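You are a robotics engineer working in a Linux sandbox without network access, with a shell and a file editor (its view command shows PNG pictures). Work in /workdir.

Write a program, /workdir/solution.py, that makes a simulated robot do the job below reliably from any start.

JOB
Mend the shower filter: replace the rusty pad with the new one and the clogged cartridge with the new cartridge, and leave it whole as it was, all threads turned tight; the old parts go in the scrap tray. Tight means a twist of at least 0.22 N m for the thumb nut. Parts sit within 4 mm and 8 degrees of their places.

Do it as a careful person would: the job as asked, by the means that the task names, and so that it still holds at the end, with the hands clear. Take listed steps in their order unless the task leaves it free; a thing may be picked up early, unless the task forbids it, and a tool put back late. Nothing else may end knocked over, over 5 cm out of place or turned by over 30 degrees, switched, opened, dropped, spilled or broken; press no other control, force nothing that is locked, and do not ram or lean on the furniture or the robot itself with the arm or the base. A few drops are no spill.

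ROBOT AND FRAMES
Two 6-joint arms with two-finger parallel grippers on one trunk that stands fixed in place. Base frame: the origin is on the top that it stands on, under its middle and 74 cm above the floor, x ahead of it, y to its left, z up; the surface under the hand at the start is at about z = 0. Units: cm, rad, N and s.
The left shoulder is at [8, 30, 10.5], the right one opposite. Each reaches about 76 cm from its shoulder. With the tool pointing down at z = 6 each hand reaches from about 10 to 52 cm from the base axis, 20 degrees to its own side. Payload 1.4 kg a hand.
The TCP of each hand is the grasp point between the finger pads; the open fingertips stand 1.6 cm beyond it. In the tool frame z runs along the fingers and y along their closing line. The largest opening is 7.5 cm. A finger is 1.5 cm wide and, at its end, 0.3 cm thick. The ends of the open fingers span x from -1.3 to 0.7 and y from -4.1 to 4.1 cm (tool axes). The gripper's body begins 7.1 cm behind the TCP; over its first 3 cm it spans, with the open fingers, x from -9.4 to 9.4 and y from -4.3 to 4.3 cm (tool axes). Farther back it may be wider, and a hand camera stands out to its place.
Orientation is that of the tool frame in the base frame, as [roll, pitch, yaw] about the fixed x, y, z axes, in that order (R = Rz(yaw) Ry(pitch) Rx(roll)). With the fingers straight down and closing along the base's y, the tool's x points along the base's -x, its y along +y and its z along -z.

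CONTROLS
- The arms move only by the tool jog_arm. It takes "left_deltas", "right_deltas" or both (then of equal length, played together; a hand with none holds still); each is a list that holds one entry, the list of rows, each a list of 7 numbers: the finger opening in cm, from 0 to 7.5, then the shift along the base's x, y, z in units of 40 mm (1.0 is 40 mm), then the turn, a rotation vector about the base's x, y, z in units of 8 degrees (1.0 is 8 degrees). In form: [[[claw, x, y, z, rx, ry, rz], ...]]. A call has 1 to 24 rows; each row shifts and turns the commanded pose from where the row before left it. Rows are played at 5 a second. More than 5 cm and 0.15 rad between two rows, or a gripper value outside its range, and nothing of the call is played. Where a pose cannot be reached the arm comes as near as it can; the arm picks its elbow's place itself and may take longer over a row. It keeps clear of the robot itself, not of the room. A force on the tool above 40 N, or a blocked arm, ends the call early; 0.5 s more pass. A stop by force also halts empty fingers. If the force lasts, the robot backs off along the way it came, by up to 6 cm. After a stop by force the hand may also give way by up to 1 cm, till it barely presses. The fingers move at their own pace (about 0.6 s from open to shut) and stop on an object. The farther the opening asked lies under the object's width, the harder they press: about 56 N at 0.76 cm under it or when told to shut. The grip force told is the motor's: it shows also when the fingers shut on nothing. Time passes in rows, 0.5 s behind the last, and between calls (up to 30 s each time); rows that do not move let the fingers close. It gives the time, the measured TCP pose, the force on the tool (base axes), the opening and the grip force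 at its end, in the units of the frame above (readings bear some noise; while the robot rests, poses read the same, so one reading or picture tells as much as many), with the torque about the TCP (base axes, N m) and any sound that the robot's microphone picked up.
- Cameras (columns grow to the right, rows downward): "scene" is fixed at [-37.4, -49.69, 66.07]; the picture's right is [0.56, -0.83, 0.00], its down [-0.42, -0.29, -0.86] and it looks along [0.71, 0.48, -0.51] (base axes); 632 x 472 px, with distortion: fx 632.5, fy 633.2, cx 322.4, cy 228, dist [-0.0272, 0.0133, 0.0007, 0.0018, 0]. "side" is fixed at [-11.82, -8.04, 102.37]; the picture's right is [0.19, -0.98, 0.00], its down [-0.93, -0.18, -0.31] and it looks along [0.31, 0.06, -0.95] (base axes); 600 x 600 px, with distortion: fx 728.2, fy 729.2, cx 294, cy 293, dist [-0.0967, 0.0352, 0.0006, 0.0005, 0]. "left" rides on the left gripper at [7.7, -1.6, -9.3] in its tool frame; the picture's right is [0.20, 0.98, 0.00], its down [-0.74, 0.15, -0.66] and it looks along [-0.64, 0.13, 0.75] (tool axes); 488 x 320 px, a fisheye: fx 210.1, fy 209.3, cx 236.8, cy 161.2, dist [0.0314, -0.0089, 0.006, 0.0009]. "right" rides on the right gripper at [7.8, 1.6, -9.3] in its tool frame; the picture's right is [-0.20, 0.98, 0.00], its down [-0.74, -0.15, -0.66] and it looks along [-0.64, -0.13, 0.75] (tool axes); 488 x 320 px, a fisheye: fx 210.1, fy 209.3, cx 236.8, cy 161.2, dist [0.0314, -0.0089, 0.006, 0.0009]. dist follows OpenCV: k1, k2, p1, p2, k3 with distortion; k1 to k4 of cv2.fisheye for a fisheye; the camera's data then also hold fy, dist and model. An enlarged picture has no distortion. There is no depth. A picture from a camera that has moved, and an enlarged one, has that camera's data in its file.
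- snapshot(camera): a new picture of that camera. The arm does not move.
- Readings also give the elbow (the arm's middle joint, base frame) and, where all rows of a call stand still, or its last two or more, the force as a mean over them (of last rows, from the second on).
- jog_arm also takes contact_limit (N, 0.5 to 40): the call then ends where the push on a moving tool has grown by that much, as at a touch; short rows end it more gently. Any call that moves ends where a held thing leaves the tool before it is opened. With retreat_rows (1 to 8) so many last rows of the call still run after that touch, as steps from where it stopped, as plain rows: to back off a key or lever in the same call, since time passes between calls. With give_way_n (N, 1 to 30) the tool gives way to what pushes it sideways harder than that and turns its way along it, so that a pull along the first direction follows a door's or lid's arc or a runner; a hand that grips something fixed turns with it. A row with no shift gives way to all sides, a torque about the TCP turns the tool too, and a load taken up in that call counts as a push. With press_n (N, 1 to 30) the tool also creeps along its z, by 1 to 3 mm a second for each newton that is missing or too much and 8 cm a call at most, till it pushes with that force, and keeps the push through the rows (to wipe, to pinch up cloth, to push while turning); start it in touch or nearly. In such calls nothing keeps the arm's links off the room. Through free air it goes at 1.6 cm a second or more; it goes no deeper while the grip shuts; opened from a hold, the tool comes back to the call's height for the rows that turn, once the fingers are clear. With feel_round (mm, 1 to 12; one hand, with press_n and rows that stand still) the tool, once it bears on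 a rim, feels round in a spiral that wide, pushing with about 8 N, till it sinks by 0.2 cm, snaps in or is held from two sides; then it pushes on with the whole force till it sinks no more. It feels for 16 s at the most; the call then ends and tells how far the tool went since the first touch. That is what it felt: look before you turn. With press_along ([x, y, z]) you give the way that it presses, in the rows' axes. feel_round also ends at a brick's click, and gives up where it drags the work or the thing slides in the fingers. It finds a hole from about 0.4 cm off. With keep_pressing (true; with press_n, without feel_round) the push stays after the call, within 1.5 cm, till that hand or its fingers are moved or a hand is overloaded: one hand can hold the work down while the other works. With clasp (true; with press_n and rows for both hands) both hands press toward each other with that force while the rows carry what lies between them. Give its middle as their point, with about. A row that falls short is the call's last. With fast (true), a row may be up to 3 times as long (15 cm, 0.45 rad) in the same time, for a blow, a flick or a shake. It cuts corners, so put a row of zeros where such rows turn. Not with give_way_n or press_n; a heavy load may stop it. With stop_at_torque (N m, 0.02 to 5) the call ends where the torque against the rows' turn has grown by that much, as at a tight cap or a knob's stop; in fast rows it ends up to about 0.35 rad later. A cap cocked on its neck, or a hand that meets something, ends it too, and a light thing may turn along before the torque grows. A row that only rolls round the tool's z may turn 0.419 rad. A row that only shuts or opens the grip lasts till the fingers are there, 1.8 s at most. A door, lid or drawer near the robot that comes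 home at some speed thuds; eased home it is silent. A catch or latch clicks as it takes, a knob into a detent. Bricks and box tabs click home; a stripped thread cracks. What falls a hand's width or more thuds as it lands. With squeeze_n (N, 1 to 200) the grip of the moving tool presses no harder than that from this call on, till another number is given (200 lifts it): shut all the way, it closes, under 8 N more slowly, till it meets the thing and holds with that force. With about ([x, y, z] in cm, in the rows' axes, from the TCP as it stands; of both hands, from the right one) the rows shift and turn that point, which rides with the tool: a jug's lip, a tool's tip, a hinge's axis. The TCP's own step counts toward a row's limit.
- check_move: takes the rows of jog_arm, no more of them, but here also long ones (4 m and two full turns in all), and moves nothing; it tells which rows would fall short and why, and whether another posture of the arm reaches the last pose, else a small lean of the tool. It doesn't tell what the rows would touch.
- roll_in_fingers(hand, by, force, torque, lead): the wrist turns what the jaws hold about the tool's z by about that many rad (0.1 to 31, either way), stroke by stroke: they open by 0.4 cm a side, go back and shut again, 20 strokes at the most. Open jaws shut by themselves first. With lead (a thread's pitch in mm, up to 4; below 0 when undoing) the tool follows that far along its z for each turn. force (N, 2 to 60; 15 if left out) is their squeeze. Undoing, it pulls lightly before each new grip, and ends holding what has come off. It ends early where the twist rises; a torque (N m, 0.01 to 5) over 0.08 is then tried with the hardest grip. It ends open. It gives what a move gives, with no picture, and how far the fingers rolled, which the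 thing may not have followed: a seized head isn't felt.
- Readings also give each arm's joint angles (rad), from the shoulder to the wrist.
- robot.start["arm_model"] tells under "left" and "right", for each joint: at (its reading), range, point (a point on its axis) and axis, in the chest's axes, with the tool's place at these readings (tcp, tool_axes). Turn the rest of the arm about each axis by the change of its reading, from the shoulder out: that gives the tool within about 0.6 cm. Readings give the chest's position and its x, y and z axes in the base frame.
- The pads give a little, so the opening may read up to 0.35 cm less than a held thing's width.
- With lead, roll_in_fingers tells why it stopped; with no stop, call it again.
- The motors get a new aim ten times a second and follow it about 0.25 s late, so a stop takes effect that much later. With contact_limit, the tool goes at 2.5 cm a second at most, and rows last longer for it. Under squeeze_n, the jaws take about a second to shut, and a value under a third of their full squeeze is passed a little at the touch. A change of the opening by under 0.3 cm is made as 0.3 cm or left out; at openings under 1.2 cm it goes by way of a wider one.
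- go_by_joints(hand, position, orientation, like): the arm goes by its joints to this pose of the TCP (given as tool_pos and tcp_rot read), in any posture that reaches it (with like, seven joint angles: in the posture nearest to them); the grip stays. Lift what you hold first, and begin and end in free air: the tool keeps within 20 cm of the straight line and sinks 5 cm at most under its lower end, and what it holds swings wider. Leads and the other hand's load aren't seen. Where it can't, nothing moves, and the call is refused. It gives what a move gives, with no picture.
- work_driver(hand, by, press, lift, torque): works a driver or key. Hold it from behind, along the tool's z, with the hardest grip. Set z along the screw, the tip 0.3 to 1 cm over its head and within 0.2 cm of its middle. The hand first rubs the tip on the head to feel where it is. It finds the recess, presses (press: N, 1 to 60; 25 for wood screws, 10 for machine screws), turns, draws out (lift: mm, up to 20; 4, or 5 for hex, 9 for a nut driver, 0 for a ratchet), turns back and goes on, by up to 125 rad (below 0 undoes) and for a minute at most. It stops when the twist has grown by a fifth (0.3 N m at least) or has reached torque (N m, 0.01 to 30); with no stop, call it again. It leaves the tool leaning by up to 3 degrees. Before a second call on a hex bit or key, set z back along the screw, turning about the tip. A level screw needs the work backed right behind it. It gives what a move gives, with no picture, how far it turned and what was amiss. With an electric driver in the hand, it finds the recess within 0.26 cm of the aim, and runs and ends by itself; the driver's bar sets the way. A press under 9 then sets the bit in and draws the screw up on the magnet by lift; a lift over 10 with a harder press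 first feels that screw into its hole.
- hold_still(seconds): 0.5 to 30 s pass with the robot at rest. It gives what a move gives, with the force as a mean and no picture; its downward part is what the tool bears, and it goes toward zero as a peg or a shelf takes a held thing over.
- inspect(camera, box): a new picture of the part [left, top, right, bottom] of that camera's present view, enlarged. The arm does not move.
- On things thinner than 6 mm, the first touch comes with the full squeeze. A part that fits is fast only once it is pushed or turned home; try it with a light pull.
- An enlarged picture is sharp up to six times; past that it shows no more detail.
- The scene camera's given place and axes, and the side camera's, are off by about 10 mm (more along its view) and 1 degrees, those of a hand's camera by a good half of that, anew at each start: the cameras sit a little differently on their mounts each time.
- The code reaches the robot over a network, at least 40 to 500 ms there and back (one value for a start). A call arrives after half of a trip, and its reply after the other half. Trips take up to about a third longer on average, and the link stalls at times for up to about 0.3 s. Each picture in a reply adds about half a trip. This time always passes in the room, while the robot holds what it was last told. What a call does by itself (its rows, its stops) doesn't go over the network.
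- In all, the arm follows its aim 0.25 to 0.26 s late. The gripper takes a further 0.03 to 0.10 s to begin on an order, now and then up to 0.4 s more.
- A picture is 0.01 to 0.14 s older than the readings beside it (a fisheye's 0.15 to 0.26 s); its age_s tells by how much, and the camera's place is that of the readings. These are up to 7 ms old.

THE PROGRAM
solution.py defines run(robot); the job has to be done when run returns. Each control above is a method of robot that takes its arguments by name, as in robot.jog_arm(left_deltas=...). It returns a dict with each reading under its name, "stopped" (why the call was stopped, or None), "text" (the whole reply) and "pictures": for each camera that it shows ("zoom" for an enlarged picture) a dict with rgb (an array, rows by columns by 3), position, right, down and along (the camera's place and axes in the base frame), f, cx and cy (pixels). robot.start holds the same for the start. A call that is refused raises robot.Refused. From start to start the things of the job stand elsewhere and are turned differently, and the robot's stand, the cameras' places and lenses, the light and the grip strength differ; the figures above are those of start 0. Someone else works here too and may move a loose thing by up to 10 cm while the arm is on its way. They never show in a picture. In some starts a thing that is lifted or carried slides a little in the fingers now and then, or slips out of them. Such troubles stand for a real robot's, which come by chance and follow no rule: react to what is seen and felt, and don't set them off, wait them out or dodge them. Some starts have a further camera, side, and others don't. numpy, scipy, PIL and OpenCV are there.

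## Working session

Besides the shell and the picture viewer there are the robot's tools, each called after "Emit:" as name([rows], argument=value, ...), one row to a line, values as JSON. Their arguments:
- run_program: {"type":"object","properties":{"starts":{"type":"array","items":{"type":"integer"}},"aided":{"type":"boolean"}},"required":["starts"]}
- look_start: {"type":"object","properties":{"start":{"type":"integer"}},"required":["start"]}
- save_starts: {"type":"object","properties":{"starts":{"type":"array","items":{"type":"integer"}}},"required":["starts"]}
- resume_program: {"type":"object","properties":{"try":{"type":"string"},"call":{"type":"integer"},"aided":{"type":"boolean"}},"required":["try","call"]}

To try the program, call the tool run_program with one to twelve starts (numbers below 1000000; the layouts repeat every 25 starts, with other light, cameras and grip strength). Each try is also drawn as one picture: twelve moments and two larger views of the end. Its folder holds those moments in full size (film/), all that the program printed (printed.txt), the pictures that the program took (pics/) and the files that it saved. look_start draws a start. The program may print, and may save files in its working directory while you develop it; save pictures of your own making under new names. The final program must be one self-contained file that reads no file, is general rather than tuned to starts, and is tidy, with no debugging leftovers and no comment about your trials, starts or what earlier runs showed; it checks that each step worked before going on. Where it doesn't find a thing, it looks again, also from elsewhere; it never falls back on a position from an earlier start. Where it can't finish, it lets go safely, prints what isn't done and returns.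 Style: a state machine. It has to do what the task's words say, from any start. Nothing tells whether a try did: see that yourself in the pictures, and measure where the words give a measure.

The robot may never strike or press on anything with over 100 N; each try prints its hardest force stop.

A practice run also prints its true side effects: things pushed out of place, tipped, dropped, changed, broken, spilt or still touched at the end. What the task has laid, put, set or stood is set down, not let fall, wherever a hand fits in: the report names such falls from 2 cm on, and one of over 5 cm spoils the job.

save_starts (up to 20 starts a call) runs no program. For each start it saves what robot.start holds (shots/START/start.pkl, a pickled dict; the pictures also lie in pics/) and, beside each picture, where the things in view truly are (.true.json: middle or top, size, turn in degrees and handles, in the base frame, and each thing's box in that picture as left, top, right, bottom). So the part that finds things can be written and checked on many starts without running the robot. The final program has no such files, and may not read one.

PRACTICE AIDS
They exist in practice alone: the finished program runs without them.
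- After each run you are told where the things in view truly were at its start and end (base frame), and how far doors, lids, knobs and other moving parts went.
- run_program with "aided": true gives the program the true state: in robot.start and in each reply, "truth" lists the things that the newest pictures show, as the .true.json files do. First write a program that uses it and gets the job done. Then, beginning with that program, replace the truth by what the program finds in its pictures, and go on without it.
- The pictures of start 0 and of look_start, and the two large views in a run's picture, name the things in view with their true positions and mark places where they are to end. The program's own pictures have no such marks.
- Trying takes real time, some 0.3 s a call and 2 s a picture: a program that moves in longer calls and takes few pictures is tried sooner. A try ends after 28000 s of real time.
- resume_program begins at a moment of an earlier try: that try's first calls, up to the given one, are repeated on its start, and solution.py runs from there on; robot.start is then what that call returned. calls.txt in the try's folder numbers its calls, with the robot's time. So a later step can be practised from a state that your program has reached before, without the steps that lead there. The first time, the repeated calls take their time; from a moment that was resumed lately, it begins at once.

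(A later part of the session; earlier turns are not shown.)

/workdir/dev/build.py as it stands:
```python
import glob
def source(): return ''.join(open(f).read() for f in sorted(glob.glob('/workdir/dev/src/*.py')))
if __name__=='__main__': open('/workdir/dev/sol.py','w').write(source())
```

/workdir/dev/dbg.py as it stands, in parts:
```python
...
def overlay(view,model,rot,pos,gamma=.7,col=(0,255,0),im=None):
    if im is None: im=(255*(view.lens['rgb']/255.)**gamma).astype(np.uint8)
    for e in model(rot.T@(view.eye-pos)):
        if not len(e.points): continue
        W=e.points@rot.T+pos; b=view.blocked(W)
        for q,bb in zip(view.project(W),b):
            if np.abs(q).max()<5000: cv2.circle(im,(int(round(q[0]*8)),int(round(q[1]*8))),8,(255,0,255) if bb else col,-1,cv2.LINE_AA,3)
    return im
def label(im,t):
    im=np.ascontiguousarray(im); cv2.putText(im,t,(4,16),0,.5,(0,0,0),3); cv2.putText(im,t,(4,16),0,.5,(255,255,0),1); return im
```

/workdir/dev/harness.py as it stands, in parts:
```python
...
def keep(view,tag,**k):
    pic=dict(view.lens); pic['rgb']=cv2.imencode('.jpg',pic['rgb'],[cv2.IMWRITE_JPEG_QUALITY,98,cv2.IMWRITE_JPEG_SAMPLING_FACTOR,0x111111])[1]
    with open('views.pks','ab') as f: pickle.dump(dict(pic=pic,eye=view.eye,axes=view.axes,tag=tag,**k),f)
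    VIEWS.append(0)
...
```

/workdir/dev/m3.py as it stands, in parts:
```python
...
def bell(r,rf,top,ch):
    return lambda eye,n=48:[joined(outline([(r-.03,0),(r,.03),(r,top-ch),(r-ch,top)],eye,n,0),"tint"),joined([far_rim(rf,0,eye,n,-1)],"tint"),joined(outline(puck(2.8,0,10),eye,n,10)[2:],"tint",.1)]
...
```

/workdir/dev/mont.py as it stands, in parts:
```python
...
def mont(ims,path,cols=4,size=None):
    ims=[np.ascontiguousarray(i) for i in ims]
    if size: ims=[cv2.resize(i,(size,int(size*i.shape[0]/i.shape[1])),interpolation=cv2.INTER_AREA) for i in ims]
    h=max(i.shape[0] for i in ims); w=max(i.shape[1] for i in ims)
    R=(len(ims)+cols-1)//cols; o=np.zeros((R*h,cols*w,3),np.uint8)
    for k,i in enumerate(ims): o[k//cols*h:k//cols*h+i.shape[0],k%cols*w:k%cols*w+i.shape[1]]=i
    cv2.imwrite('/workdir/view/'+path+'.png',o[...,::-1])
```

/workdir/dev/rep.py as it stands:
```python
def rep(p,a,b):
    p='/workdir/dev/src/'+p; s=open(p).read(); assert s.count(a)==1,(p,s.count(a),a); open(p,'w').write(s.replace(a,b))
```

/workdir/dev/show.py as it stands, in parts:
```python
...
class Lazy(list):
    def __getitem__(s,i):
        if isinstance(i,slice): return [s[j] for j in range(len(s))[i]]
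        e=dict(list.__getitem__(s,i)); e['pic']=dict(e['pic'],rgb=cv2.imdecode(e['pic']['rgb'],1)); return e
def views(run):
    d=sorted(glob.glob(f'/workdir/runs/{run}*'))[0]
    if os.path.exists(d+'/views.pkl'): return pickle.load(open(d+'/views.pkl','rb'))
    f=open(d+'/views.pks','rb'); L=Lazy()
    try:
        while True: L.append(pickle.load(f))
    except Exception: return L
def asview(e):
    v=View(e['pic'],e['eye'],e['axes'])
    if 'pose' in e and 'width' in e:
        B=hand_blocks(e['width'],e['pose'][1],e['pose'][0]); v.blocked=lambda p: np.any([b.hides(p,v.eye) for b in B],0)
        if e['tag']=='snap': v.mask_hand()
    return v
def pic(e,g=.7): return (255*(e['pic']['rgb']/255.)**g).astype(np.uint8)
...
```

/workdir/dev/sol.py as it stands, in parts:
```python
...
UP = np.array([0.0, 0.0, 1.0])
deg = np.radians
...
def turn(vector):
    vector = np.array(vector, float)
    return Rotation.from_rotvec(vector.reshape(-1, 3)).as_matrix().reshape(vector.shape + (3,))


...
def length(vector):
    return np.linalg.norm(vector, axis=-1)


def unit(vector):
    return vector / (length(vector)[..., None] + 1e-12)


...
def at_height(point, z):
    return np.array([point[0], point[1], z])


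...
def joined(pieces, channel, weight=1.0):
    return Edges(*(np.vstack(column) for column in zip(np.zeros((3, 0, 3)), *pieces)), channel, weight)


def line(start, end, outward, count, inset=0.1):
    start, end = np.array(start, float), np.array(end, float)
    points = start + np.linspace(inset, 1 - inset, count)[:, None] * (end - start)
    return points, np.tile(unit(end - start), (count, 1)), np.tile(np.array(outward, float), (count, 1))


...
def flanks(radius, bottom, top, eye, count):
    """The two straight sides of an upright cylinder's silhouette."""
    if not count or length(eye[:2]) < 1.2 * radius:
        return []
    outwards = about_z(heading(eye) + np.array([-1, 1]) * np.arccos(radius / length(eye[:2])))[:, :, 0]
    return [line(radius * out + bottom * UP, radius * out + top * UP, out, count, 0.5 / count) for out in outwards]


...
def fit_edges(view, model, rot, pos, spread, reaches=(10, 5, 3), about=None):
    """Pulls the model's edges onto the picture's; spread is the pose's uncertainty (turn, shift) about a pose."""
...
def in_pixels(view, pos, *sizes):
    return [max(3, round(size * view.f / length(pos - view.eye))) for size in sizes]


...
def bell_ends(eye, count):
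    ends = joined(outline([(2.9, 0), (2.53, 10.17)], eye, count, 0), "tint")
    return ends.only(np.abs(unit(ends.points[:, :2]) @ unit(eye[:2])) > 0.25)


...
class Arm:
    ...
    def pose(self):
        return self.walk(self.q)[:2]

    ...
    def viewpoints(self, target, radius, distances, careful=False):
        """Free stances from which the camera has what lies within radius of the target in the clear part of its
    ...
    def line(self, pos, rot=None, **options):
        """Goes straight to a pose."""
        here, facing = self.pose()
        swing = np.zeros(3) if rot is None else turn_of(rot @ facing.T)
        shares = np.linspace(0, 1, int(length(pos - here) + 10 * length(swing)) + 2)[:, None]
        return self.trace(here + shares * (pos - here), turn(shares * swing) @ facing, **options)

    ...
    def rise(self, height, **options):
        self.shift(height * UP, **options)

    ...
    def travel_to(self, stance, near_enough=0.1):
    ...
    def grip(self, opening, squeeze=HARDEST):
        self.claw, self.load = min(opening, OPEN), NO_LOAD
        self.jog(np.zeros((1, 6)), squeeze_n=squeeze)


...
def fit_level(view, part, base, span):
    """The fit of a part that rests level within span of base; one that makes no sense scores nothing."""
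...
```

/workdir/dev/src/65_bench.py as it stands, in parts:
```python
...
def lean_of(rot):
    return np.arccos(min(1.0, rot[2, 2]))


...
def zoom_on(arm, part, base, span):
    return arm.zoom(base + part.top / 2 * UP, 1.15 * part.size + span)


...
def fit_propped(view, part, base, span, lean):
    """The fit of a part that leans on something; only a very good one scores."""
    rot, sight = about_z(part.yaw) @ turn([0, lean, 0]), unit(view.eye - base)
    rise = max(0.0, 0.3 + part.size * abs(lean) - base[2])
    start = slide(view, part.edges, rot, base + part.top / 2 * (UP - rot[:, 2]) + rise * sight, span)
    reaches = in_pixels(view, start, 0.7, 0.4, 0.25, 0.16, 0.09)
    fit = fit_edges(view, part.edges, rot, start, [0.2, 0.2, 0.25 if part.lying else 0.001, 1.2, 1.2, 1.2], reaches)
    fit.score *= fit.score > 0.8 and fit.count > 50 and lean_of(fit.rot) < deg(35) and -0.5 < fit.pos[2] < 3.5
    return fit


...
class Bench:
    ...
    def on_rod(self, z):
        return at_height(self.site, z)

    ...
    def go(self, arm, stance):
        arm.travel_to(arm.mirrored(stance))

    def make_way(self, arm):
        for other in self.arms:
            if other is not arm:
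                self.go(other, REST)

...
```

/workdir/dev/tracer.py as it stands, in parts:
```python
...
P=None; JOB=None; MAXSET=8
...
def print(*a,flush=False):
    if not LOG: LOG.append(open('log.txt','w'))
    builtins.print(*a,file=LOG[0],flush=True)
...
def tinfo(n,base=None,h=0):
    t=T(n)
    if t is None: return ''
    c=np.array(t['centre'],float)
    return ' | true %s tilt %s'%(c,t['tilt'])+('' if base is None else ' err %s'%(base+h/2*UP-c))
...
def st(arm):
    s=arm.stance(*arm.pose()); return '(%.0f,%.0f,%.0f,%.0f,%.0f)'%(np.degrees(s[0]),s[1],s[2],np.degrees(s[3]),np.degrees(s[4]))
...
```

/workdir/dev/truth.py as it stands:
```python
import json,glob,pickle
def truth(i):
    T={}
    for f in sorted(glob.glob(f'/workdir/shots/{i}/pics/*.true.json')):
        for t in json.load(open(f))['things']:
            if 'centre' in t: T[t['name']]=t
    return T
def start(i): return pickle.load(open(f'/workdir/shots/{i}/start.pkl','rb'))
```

Emit:
run_program(starts=[213,214,215,216,217,218,219,220,221,222,223,224], aided=true)

```text
start 213: the simulator could not run this start; take another

start 214: the simulator could not run this start; take another

start 215: the simulator could not run this start; take another

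start 216: the simulator could not run this start; take another

start 217: the simulator could not run this start; take another

start 218: the simulator could not run this start; take another

start 219: the simulator could not run this start; take another

start 220: the simulator could not run this start; take another

start 221: the simulator could not run this start; take another

start 222: the simulator could not run this start; take another

start 223: the simulator could not run this start; take another

start 224: the simulator could not run this start; take another
```

```bash
free -m; ps aux --sort=-%mem | head -8 | cut -c1-200; ls /workdir/runs | tail -5; dmesg 2>/dev/null | tail -5
```

```text
               total        used        free      shared  buff/cache   available
Mem:            3984         384        3198          13         634        3599
Swap:              0           0           0
USER       PID %CPU %MEM    VSZ   RSS TTY      STAT START   TIME COMMAND
root         1  0.7  0.3  66180 14020 ?        S<Ll 07:02   1:00 /process_api --firecracker-init --addr 0.0.0.0:2024 --max-ws-buffer-size 32768 --block-local-connections --log-vsock-port 5002 --contro
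agent    23657  0.0  0.1   7112  4236 ?        R    09:15   0:00 ps aux --sort=-%mem
agent    23659  0.0  0.0   7696  3244 ?        S    09:15   0:00 cut -c1-200
agent     2084  0.0  0.0   5984  3184 ?        Ss   07:05   0:00 bash /dev/fd/3
agent    23652  0.0  0.0   5984  3176 ?        S    09:15   0:00 bash /dev/fd/3
agent    23658  0.0  0.0   7696  3156 ?        S    09:15   0:00 head -8
042_start220
042_start221
042_start222
042_start223
042_start224
```

```bash
cd /workdir/runs; for d in 042_*; do echo $d $(ls $d | wc -l) $(du -sm $d | cut -f1)MB $(tail -1 $d/log.txt 2>/dev/null | cut -c1-100); done; ls -la 042_start213 | head; ls /tmp | head -30
```

```text
042_start213 28 75MB snap r (51,37,14,22,-14) v174
042_start214 44 68MB [377 t745 real1932 cpu137] recover
042_start215 35 58MB [350 t714 real1539 cpu114] take clogged cartridge right rod>tray [22.12 14.44 0.4 ] tilt -25
042_start216 41 65MB look r thumb nut p-90 v88 0.18/56 NONE | true [36.1 -0.6 0.9] tilt 0 err [-16.78 0.59 0.82]
042_start217 33 76MB look r filter bell p-90 v167 0.35/85 NONE | true [24.6 2.6 5.1] tilt 0 err [-9.44 -2.36 -2.36]
042_start218 40 71MB snap l (-42,18,14,-51,3) v90
042_start219 41 59MB hand r new pad v72 0.87/60 shift [ 0.02 0.04 -0.1 ] turn [-0.67 -0.8 ] w 3.73 | true [23.2 0.
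042_start220 45 70MB look r thumb nut p180 v82 0.82/66 at [ 25.33 -42.34 1.08] moved [-0.24 -0.01 1.08] LEAN 8 | t
042_start221 35 85MB look l sealing ring p90 v161 0.31/72 NONE | true [29.6 -4. 0.5] tilt 0 err [0.61 0.71 0.81]
042_start222 23 50MB look l filter bell p-90 v91 0.41/87 NONE | true [ 28.5 -15.2 11.7] tilt 6 err [ 11.84 -31.12 -
042_start223 35 53MB [318 t583 real552 cpu18] take filter bell left rod>table [22. -7. 0.] tilt -30
042_start224 25 81MB snap r (35,17,22,-0,-18) v182
total 39508
drwxr-xr-x   4 agent agent     4096 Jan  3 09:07 .
drwxr-xr-x 117 agent agent     4096 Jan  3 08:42 ..
drwxr-xr-x   2 agent agent    20480 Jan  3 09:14 .link
-rw-r--r--   1 agent agent   947500 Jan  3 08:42 ck_0000_calibrate.pkl
-rw-r--r--   1 agent agent   953822 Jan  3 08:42 ck_0020_survey.pkl
-rw-r--r--   1 agent agent   955382 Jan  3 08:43 ck_0030_refine.pkl
-rw-r--r--   1 agent agent   966428 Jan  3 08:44 ck_0070_choose.pkl
-rw-r--r--   1 agent agent   966959 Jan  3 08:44 ck_0070_take.pkl
-rw-r--r--   1 agent agent   966974 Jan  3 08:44 ck_0074_unscrew.pkl
a.txt
a0
a1
b.txt
bash_jobs.1000
bash_tool_c48b1df7-6bc3-4756-aea0-18b169c24f5f
line_io_timeout_responses
lyingcart.pkl
p1.py
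p2.py
p3.py
src_030
top.txt
```

```bash
cd /workdir/runs; for d in 042_*; do echo "== $d $(stat -c %y $d/log.txt | cut -c12-19) $(grep -E '^\[' $d/log.txt | tail -1 | cut -c1-70)"; grep -E 'DROPPED|!!' $d/log.txt | grep -v dropped | cut -c1-110 | head -7; done
```

```text
== 042_start213 09:07:55 [329 t638 real1482 cpu133] find
DROPPED thumb nut from [15. -4.  4.]
DROPPED filter bell from [25.  6. 17.]
!! 329 review: not to be seen: filter bell
== 042_start214 09:14:40 [377 t745 real1932 cpu137] recover
DROPPED filter bell from [36.  6.  9.]
DROPPED clogged cartridge from [28.  3. 12.]
== 042_start215 09:07:45 [350 t714 real1539 cpu114] take clogged cartridge right rod>tray [22.1
DROPPED spreader disc from [ 39. -26.   6.]
== 042_start216 09:07:56 [365 t787 real1499 cpu86] review
DROPPED spreader disc from [33.  7. 10.]
DROPPED rusty pad from [31. 22.  7.]
== 042_start217 09:07:56 [331 t593 real558 cpu22] review
DROPPED filter bell from [29. -1. 15.]
DROPPED clogged cartridge from [26. 16. 18.]
== 042_start218 09:14:40 [382 t821 real1536 cpu106] find
DROPPED clogged cartridge from [23. -2. 18.]
DROPPED clogged cartridge from [10. 14. 13.]
!! 382 review: the right arm finds no free way
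== 042_start219 09:14:40 [388 t742 real1523 cpu88] thread
== 042_start220 09:07:56 [404 t761 real1514 cpu86] review
DROPPED thumb nut from [15.  9.  6.]
DROPPED spreader disc from [29.  2. 17.]
DROPPED clogged cartridge from [33.  8.  9.]
== 042_start221 09:07:56 [372 t677 real1466 cpu111] review
DROPPED sealing ring from [33. -6.  9.]
DROPPED spreader disc from [33. -8. 13.]
DROPPED clogged cartridge from [36. 12. 12.]
== 042_start222 08:51:43 [221 t490 real453 cpu13] review
DROPPED filter bell from [31. -8. 14.]
== 042_start223 08:51:37 [318 t583 real552 cpu18] take filter bell left rod>table [22. -7.  0.]
DROPPED thumb nut from [32. 15. 12.]
== 042_start224 09:14:40 [360 t661 real1502 cpu138] find
DROPPED sealing ring from [19. -9. 11.]
!! 347 review: not to be seen: sealing ring
!! 360 choose: neither hand gets the sealing ring to the table
```

```bash
cd /workdir/dev; for r in 213:bell 222:bell 224:ring 218:clogged; do n=${r%:*}; p=${r#*:}; echo == $n; tac ../runs/042_start$n/log.txt | awk '{print} /DROPPED/{exit}' | tac | grep -E "$p" | awk '{for(i=1;i<=NF;i++) if($i ~ /^0\.[5-9][0-9]\//) {print; break}}' | sed -E 's/ +/ /g' | cut -c1-170 | head -8;  grep -E "look . [a-z ]*$p" ../runs/042_start$n/log.txt | tail -1 | sed -E 's/ +/ /g'; grep '   site' ../runs/042_start$n/log.txt; done
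```

```text
== 213
 look r filter bell p-90 v76 0.54/65 NONE | true [18.7 10. 11.7] tilt 6 err [ 2.47 11.84 -8.55]
 look r filter bell v132 0.51/86 NONE | true [18.7 10. 11.7] tilt 6 err [ 9.8 -2.25 -6.51]
 look r filter bell p-90 v141 0.51/55 NONE | true [18.7 10. 11.7] tilt 6 err [ 3.83 20.36 -8.8 ]
 look l filter bell v165 0.51/73 NONE | true [18.6 10. 9.1] tilt 0 err [14.44 -9.96 -4.3 ]
 look l filter bell p-90 v173 0.19/75 NONE | true [18.6 10. 9.1] tilt 0 err [ 4.93 -11.45 -6.17]
   site [18.9  10.06  0.  ]  | true [18.5 10.   9.1] tilt 0
== 222
 look l filter bell p-90 v91 0.41/87 NONE | true [ 28.5 -15.2 11.7] tilt 6 err [ 11.84 -31.12 -8.62]
   site [ 27.7  -15.22  -0.03]  | true [ 28.5 -15.    9.1] tilt 0
== 224
 look l sealing ring p90 v173 0.80/71 at [ 10.84 -24.94 0.23] moved [ 0.03 -0.16 0.23] yaw 74 LEAN 24 | true [ 10.8 -25.6 0.5] tilt 180 err [0.04 0.66 1.03]
 look l sealing ring p90 v181 0.21/71 NONE | true [ 10.8 -25.6 0.5] tilt 180 err [-0.03 0.79 0.55]
   site [22.91  0.06  0.01]  | true [23.5  0.   9.1] tilt 0
== 218
 look l clogged cartridge v85 0.78/92 at [-1.19 19.15 0.39] moved [-0.07 0.05 0.01] | true [-0.7 19.5 3. ] tilt 0 err [-0.49 -0.35 0.39]
   site [23.59 -5.05  0.  ]  | true [23.5 -5.   9.1] tilt 0
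```

```bash
cd /workdir/dev; ./lg 042_start222 DROPPED 9; cat > g9.py <<'EOF'
from t1 import *
ims=[]
V=views('042_start224'); 
sn=[i for i in range(150,len(V)) if list.__getitem__(V,i)['tag']=='snap']; print(sn)
for i in (172,173,sn[-1]): ims.append(label(pic(V[i]),'224 %d'%i))
V=views('042_start222'); es=[i for i in range(len(V)) if list.__getitem__(V,i)['tag']=='at filter bell'][:6]
for i in es: ims.append(label(pic(V[i]),'222 %d'%i))
mont(ims,'a',5,300)
EOF
python3 g9.py
```

```text
DROPPED filter bell from [31. -8. 14.]
!! 220 set_down: dropped
[220 t489] recover
[221 t490] review
 snap r (43,34,22,-113,24) v40
 snap r (-2,30,17,71,-34) v41
 look r filter bell p90 v42 0.35/85 NONE | true [28.5 -15.2 11.7] tilt 6 err [-17.59 23.18 -8.73]
 look r filter bell p-90 v43 0.26/85 NONE | true [28.5 -15.2 11.7] tilt 6 err [-17.9 23.3 -8.9]
 look r filter bell p90 v44 0.32/87 NONE | true [28.5 -15.2 11.7] tilt 6 err [-16.84 20.99 -8.78]
[159, 169, 170, 171, 172, 174, 175, 176, 177, 178, 180, 182]
```

View /workdir/view/a.png

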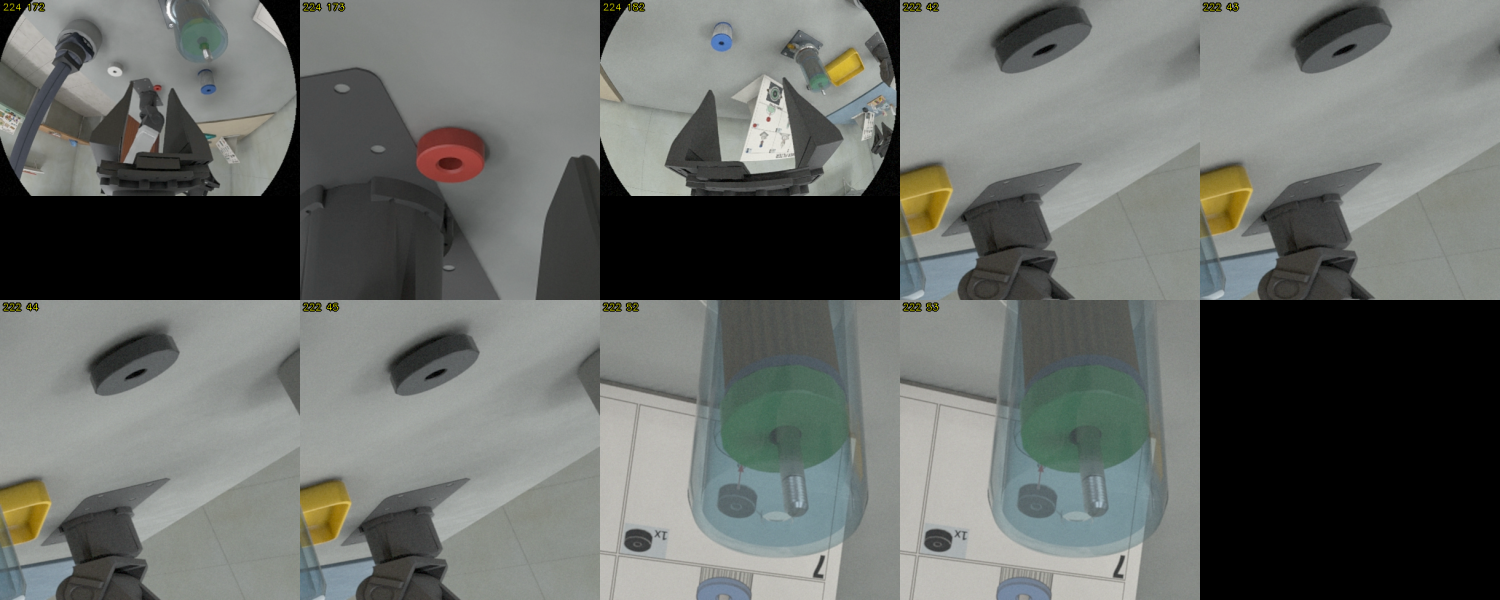

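View /workdir/start0/pics/000_side.png

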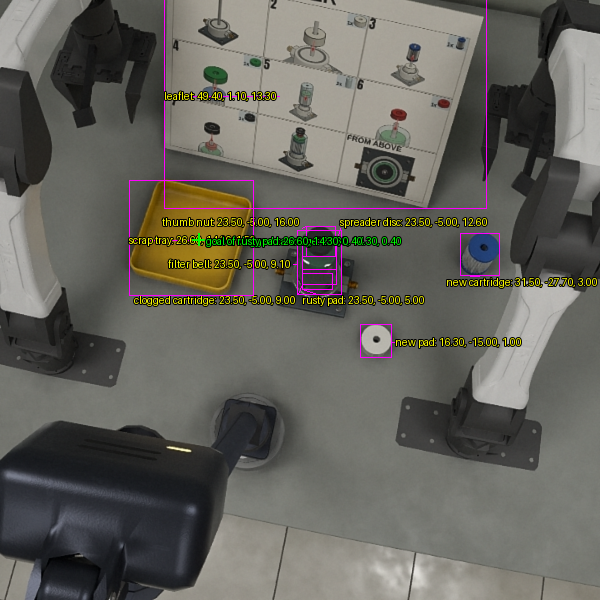

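```bash
cd /workdir/dev; ls ../runs/042_start222 | grep -v ck_; grep -h "lost its load" -B3 ../runs/0{29,30,35,36}_*/log.txt | grep -E '^\[|!!' | cut -c1-100 | grep -E 'take|!!' | head -24; grep -E 'take filter bell|^\[.*lift' ../runs/039_start209/log.txt | head -5
```

```text
log.txt
pics
printed.txt
solution.py
views.pks
[238 t449 real589 cpu11] take filter bell right rod>table [ 32.5 -35.    0. ] tilt 30
!! 255 set_down: the right hand has lost its load
!! 192 set_down: the right hand has lost its load
!! 206 set_down: the right hand has lost its load
!! 485 thread: the left hand has lost its load
!! 832 thread: the left hand has lost its load
!! 362 thread: the left hand has lost its load
!! 424 seat: something holds the right hand back
!! 425 lay_aside: the right hand has lost its load
[282 t558 real689 cpu23] take clogged cartridge left rod>tray [29.08 14.17  0.4 ] tilt -25 
!! 292 lift: the left hand has lost its load
!! 392 lift: the left hand has lost its load
[240 t449 real586 cpu14] take filter bell right rod>table [ 22. -42.   0.] tilt -30 
!! 255 set_down: the right hand has lost its load
!! 600 thread: the right hand has lost its load
[255 t532 real670 cpu13] take clogged cartridge right rod>tray [20.67 14.49  0.4 ] tilt -25 
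!! 266 lift: the right hand has lost its load
[236 t465 real566 cpu12] take spreader disc right rod>table [ 11.5 -10.5   0. ] tilt -25 
!! 248 set_down: the right hand has lost its load
[252 t491 real594 cpu13] take clogged cartridge left rod>tray [30.04 10.76  0.4 ] tilt -35 
!! 265 lift: the left hand has lost its load
!! 486 thread: the right hand has lost its load
!! 630 thread: the left hand has lost its load
!! 505 set_down: the right hand has lost its load
[190 t385 real342 cpu17] lift
[210 t414 real368 cpu19] lift
[225 t429 real383 cpu20] take filter bell right rod>table [ 25.5 -42.    0. ] tilt -30 
[237 t444 real393 cpu20] lift
[264 t481 real436 cpu21] lift
```

```bash
cd /workdir/dev; cat > /tmp/p4.py <<'EOF'
import sys; sys.path.insert(0,'/workdir/dev')
from rep import rep
rep('65_bench.py','''lean_of(fit.rot) < deg(35) and -0.5 < fit.pos[2] < 3.5''','''lean_of(fit.rot) < deg(35) and -0.5 < fit.pos[2] < base[2] + 3.5''')
EOF
python3 /tmp/p4.py; python3 build.py
cat >> e1.py <<'EOF'
def hang(J,P):
    B=J.bench; m=J.move; arm=m.arm; bell=m.part
    pos,rot=arm.pose(); arm.rise(3.6,step=1.5); side=unit(at_height(rot[:,1],0)); sw=turn(deg(7)*np.cross(UP,side)); piv=B.on_rod(10)
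    p=arm.pose()[0]; arm.line(piv+sw@(p-piv),sw@rot,rest=2); arm.rise(-.7); arm.grip(bell.opening); arm.rise(9)
    for a in (arm,[o for o in B.arms if o is not arm][0]):
        B.make_way(a); st=a.viewpoints(B.on_rod(10),8.5,(20,42))
        for s in st[:5]:
            a.travel_to(s); v=zoom_on(a,bell,B.on_rod(6.5),1.0)
            keep(v,'hang',pose=a.pose(),width=a.width,site=B.site,truth={a:dict(t) for a,t in P.truth.items()}); print(tinfo('filter bell'))
EOF
cat > ../solution.py <<'EOF'
import sys; sys.path.insert(0,'/workdir/dev')
import e1
def run(robot): e1.go(robot,'/workdir/runs/039_start209/ck_0237_lift.pkl',e1.hang)
EOF
```

```text
(no output)
```

Emit:
resume_program(try="039_start209", call=237, aided=true)

```text
start 209: the program ran to its end; ended at 476 s after 26 calls; force stops 0; side effects: none; picture: runs/043_start209/film.png
truly, at the start (base frame, cm): new pad middle [35.1, -27.5, 1.0], turned 91.0 degrees; new cartridge middle [24.1, -13.2, 3.0], turned -97.0 degrees; spreader disc middle [23.5, 5.0, 12.6], turned -90.0 degrees; filter bell middle [23.5, 5.0, 9.1], turned -90.0 degrees; sealing ring middle [23.5, 5.0, 14.6], turned -90.0 degrees; thumb nut middle [23.5, 5.0, 16.0], turned -90.0 degrees; rusty pad middle [23.5, 5.0, 5.0], turned -90.0 degrees; clogged cartridge middle [23.5, 5.0, 9.0], turned -90.0 degrees; scrap tray top [30.3, 38.8, 0.4], turned -81.0 degrees; scrap tray middle [30.3, 38.8, 1.5], turned -81.0 degrees; leaflet middle [49.1, 1.3, 13.3], turned -84.0 degrees
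truly, at the end (base frame, cm): new pad middle [35.1, -27.5, 1.0], turned 91.0 degrees; new cartridge middle [24.1, -13.2, 3.0], turned -97.0 degrees; spreader disc middle [23.4, 5.0, 12.6], turned -90.0 degrees; filter bell middle [23.4, 5.0, 11.7], turned -91.0 degrees; sealing ring middle [33.6, -7.3, 0.5], turned -70.0 degrees; thumb nut middle [23.5, 21.3, 0.9], turned 1.0 degrees; rusty pad middle [23.5, 5.0, 5.0], turned -90.0 degrees; clogged cartridge middle [23.6, 4.9, 9.0], turned -91.0 degrees; scrap tray top [30.3, 38.8, 0.4], turned -81.0 degrees; leaflet middle [49.1, 1.3, 13.3], turned -84.0 degrees; scrap tray middle [30.3, 38.8, 1.5], turned -81.0 degrees
```

```bash
cd /workdir/dev; cat > g10.py <<'EOF'
from t1 import *
V=views('043_start209'); ims=[]
for i in range(len(V)):
    e=V[i]; v=asview(e); base=at_height(e['site'],6.55); out=[]
    for m in (bell_model,free_bell_model,tipped_bell_model):
        p=replace(bell,model=m,base=base); f=fit_level(v,p,base,.5)
        g=fit_edges(v,p.edges,np.eye(3),base,[.1,.1,.001,.5,.5,.15],in_pixels(v,base,.7,.4,.25,.16,.09))
        s=fit_level(v,p,at_height(base,4),.5)
        out.append('%.2f free %.2f/%d lean %2.0f seat %.2f'%(f.score,g.score,g.count,np.degrees(lean_of(g.rot)),s.score))
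    print(i,e['truth']['filter bell']['tilt'],' | '.join(out)); ims.append(overlay(v,p.edges,g.rot,g.pos))
mont(ims,'a',5,300)
EOF
python3 g10.py
```

```text
0 5 0.48 free 0.55/86 lean  5 seat 0.42 | 0.57 free 0.57/63 lean  4 seat 0.39 | 0.46 free 0.69/85 lean  6 seat 0.44
1 5 0.27 free 0.57/86 lean  5 seat 0.31 | 0.51 free 0.62/61 lean  3 seat 0.40 | 0.46 free 0.73/85 lean  5 seat 0.46
2 5 0.29 free 0.49/75 lean  5 seat 0.26 | 0.50 free 0.54/52 lean  4 seat 0.43 | 0.51 free 0.62/74 lean  5 seat 0.44
3 5 0.40 free 0.55/86 lean  7 seat 0.45 | 0.40 free 0.61/59 lean  4 seat 0.48 | 0.40 free 0.57/84 lean  5 seat 0.40
4 5 0.36 free 0.58/78 lean  6 seat 0.39 | 0.58 free 0.74/53 lean  6 seat 0.53 | 0.47 free 0.75/77 lean  6 seat 0.45
5 5 0.47 free 0.63/86 lean  3 seat 0.37 | 0.68 free 0.75/61 lean  6 seat 0.51 | 0.53 free 0.72/85 lean  6 seat 0.48
6 5 0.45 free 0.59/75 lean  3 seat 0.44 | 0.55 free 0.72/50 lean  6 seat 0.41 | 0.47 free 0.68/74 lean  6 seat 0.42
7 5 0.43 free 0.53/86 lean  5 seat 0.36 | 0.57 free 0.56/61 lean  1 seat 0.56 | 0.53 free 0.62/85 lean  4 seat 0.44
8 5 0.58 free 0.67/81 lean  3 seat 0.41 | 0.62 free 0.75/56 lean  6 seat 0.44 | 0.51 free 0.72/80 lean  5 seat 0.38
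9 5 0.40 free 0.53/74 lean  4 seat 0.41 | 0.49 free 0.69/48 lean  3 seat 0.47 | 0.51 free 0.68/74 lean  3 seat 0.48
```

View /workdir/view/a.png

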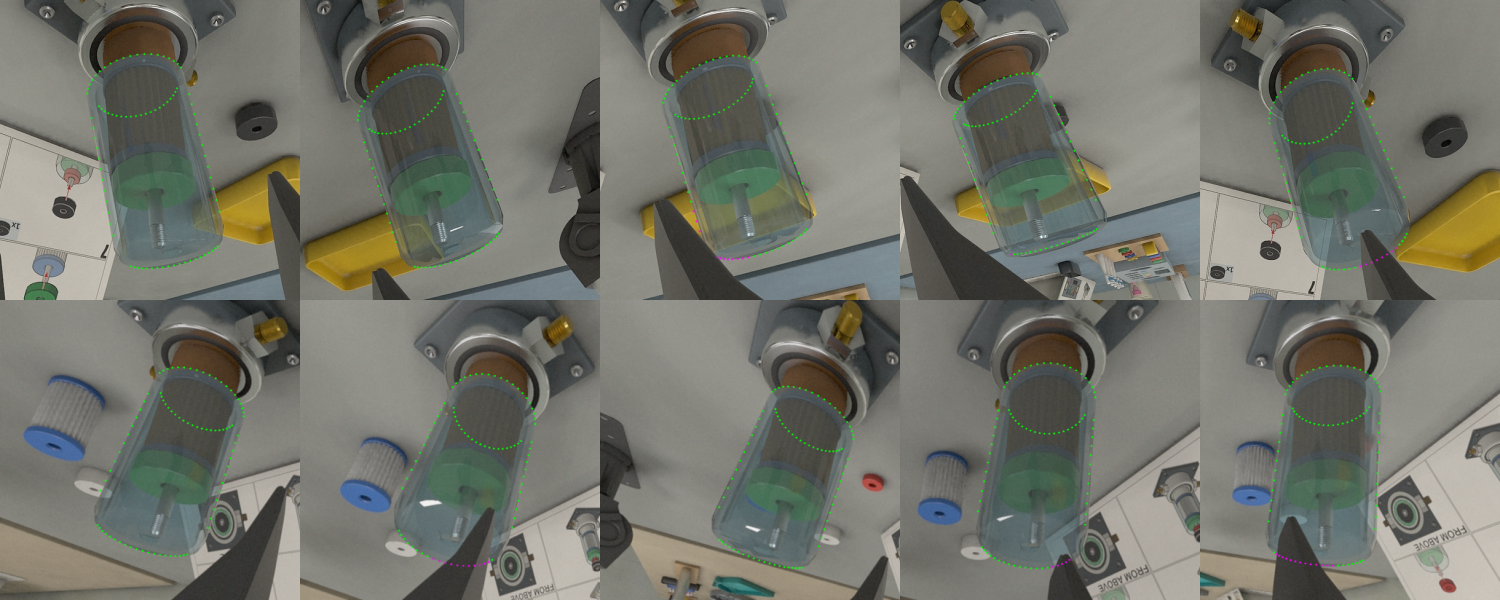

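```bash
cd /workdir/dev; cat > g10.py <<'EOF'
from t1 import *
def sil(eye,count=48): return [bell_ends(eye,count), joined(flanks(2.88, 1, 9, eye, count // 4), "tint")]
def test(e,site):
    v=asview(e); out=[]
    for z in (4.0,6.55):
        base=at_height(site,z)
        g=fit_edges(v,sil,np.eye(3),base,[.1,.1,.001,.4,.4,.15],in_pixels(v,base,.7,.4,.25,.16,.09))
        out.append('%.2f/%d lean %2.0f'%(g.score,g.count,np.degrees(lean_of(g.rot))))
    t=e['truth']['filter bell']
    return 'true z %.1f tilt %d d %.0f'%(t['centre'][2],t['tilt'],length((t['centre']-base)[:2])),' | '.join(out),'old %.2f'%fit_level(v,bell,at_height(site,4),.5).score
V=views('043_start209')
for i in range(len(V)): print(i,*test(V[i],V[i]['site']))
for d in sorted(glob.glob('/workdir/runs/03[69]_*')+glob.glob('/workdir/runs/042_*')):
    r=d.split('/')[-1]
    try: V=views(r)
    except Exception: continue
    k=0
    for i in range(len(V)):
        e=list.__getitem__(V,i)
        if e['tag']=='at filter bell' and e['base'][2]==4 and e['span']==.5 and k<3: print(r,i,*test(V[i],e['base'])); k+=1
EOF
python3 g10.py
```

```text
0 true z 11.7 tilt 5 d 1 0.52/64 lean  3 | 0.84/64 lean  5 old 0.42
1 true z 11.7 tilt 5 d 1 0.39/64 lean  3 | 0.88/64 lean  5 old 0.31
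2 true z 11.7 tilt 5 d 1 0.48/60 lean  2 | 0.83/53 lean  5 old 0.26
3 true z 11.7 tilt 5 d 1 0.50/64 lean  2 | 0.61/64 lean  8 old 0.45
4 true z 11.7 tilt 5 d 1 0.44/61 lean  4 | 0.86/56 lean  5 old 0.39
5 true z 11.7 tilt 5 d 1 0.45/64 lean  2 | 0.91/64 lean  5 old 0.37
6 true z 11.7 tilt 5 d 1 0.40/57 lean  3 | 0.81/52 lean  5 old 0.44
7 true z 11.7 tilt 5 d 1 0.47/64 lean  2 | 0.84/64 lean  5 old 0.36
8 true z 11.7 tilt 5 d 1 0.50/66 lean  0 | 0.86/59 lean  5 old 0.41
9 true z 11.7 tilt 5 d 1 0.55/58 lean  1 | 0.89/53 lean  4 old 0.41
039_start204 266 true z 9.1 tilt 0 d 1 0.81/37 lean  2 | 0.45/44 lean  2 old 0.83
039_start205 171 true z 9.1 tilt 0 d 1 0.76/45 lean  0 | 0.61/51 lean  1 old 0.67
039_start206 141 true z 9.1 tilt 0 d 1 0.79/43 lean  0 | 0.33/46 lean  3 old 0.81
```

```bash
cd /workdir/dev; ls ../runs/039_start209 | grep -E 'ck_02[56]'; cat >> e1.py <<'EOF'
def nobell(J,P):
    B=J.bench; bell=J.bell
    for a in B.arms[::-1]:
        B.make_way(a); st=a.viewpoints(B.on_rod(10),8.5,(20,42))
        for s in st[:7]:
            a.travel_to(s); v=zoom_on(a,bell,B.on_rod(5.3),2.0)
            keep(v,'hang',pose=a.pose(),width=a.width,site=B.site,truth={a:dict(t) for a,t in P.truth.items()})
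EOF
ck=$(ls ../runs/039_start209 | grep -E 'ck_025._take' | tail -1); echo $ck
cat > ../solution.py <<EOF
import sys; sys.path.insert(0,'/workdir/dev')
import e1
def run(robot): e1.go(robot,'/workdir/runs/039_start209/$ck',e1.nobell)
EOF
```

```text
ck_0256_choose.pkl
ck_0256_take.pkl
ck_0264_lift.pkl
ck_0266_set_down.pkl
ck_0256_take.pkl
```

Emit:
resume_program(try="039_start209", call=256, aided=true)

```text
start 209: the program ran to its end; ended at 504 s after 29 calls; force stops 0; side effects: none; picture: runs/044_start209/film.png
truly, at the start (base frame, cm): new pad middle [35.1, -27.5, 1.0], turned 91.0 degrees; new cartridge middle [24.1, -13.2, 3.0], turned -97.0 degrees; spreader disc middle [23.5, 5.0, 12.6], turned -90.0 degrees; filter bell middle [23.5, 5.0, 9.1], turned -90.0 degrees; sealing ring middle [23.5, 5.0, 14.6], turned -90.0 degrees; thumb nut middle [23.5, 5.0, 16.0], turned -90.0 degrees; rusty pad middle [23.5, 5.0, 5.0], turned -90.0 degrees; clogged cartridge middle [23.5, 5.0, 9.0], turned -90.0 degrees; scrap tray top [30.3, 38.8, 0.4], turned -81.0 degrees; scrap tray middle [30.3, 38.8, 1.5], turned -81.0 degrees; leaflet middle [49.1, 1.3, 13.3], turned -84.0 degrees
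truly, at the end (base frame, cm): new pad middle [35.1, -27.5, 1.0], turned 91.0 degrees; new cartridge middle [24.1, -13.2, 3.0], turned -97.0 degrees; spreader disc middle [23.5, 5.0, 12.6], turned -90.0 degrees; filter bell middle [26.0, -42.0, 5.1], turned 142.0 degrees; sealing ring middle [33.6, -7.3, 0.5], turned -70.0 degrees; thumb nut middle [23.5, 21.3, 0.9], turned 1.0 degrees; rusty pad middle [23.5, 5.0, 5.0], turned -90.0 degrees; clogged cartridge middle [23.5, 5.0, 9.0], turned -90.0 degrees; scrap tray top [30.3, 38.8, 0.4], turned -81.0 degrees; leaflet middle [49.1, 1.3, 13.3], turned -84.0 degrees; scrap tray middle [30.3, 38.8, 1.5], turned -81.0 degrees
```

```bash
cd /workdir/dev; sed -i "s/043_start209/044_start209/; /^for d in/,\$d" g10.py; cat >> g10.py <<'EOF'
for r in ('042_start213','042_start219'):
    V=views(r); site=[float(x) for x in [l for l in open('/workdir/runs/%s/log.txt'%r) if '   site' in l][0].split('[')[1].split(']')[0].split()]
    for i in [i for i in range(len(V)) if list.__getitem__(V,i)['tag']=='filter'][-14::3]:
        e=V[i]; print(r,i,*test(e,e['pos']))
EOF
python3 g10.py
```

```text
0 true z 5.1 tilt 0 d 47 0.39/64 lean  2 | 0.27/64 lean  3 old 0.34
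1 true z 5.1 tilt 0 d 47 0.38/64 lean  4 | 0.25/64 lean  4 old 0.25
2 true z 5.1 tilt 0 d 47 0.42/62 lean  5 | 0.35/52 lean  3 old 0.34
3 true z 5.1 tilt 0 d 47 0.32/66 lean  1 | 0.23/57 lean  1 old 0.38
4 true z 5.1 tilt 0 d 47 0.38/64 lean  1 | 0.29/56 lean  3 old 0.40
5 true z 5.1 tilt 0 d 47 0.42/62 lean  1 | 0.33/55 lean  4 old 0.44
6 true z 5.1 tilt 0 d 47 0.52/52 lean  1 | 0.38/50 lean  1 old 0.32
7 true z 5.1 tilt 0 d 47 0.44/66 lean  4 | 0.21/62 lean  0 old 0.33
8 true z 5.1 tilt 0 d 47 0.45/56 lean  3 | 0.33/51 lean  4 old 0.29
9 true z 5.1 tilt 0 d 47 0.39/64 lean  4 | 0.41/64 lean  5 old 0.29
10 true z 5.1 tilt 0 d 47 0.47/64 lean  4 | 0.23/56 lean  1 old 0.37
11 true z 5.1 tilt 0 d 47 0.46/59 lean  2 | 0.40/53 lean  3 old 0.39
12 true z 5.1 tilt 0 d 47 0.39/59 lean  3 | 0.27/52 lean  2 old 0.37
13 true z 5.1 tilt 0 d 47 0.28/64 lean  1 | 0.24/58 lean  3 old 0.35
042_start213 25 true z 9.1 tilt 0 d 0 0.58/66 lean  0 | 0.48/66 lean  2 old 0.57
042_start213 28 true z 9.1 tilt 0 d 0 0.71/63 lean  1 | 0.42/62 lean  3 old 0.69
042_start213 31 true z 9.1 tilt 0 d 1 0.64/64 lean  0 | 0.52/64 lean  1 old 0.70
042_start213 34 true z 9.1 tilt 0 d 1 0.72/64 lean  1 | 0.56/64 lean  1 old 0.64
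042_start213 37 true z 9.1 tilt 0 d 0 0.48/63 lean  1 | 0.42/64 lean  3 old 0.66
042_start219 30 true z 9.1 tilt 0 d 1 0.67/64 lean  1 | 0.45/64 lean  1 old 0.60
042_start219 33 true z 9.1 tilt 0 d 1 0.76/50 lean  3 | 0.30/30 lean  0 old 0.74
042_start219 36 true z 9.1 tilt 0 d 1 0.77/66 lean  2 | 0.47/66 lean  8 old 0.60
042_start219 39 true z 9.1 tilt 0 d 1 0.70/64 lean  1 | 0.42/64 lean  6 old 0.67
042_start219 42 true z 9.1 tilt 0 d 1 0.79/28 lean  2 | 0.42/40 lean  1 old 0.58
```

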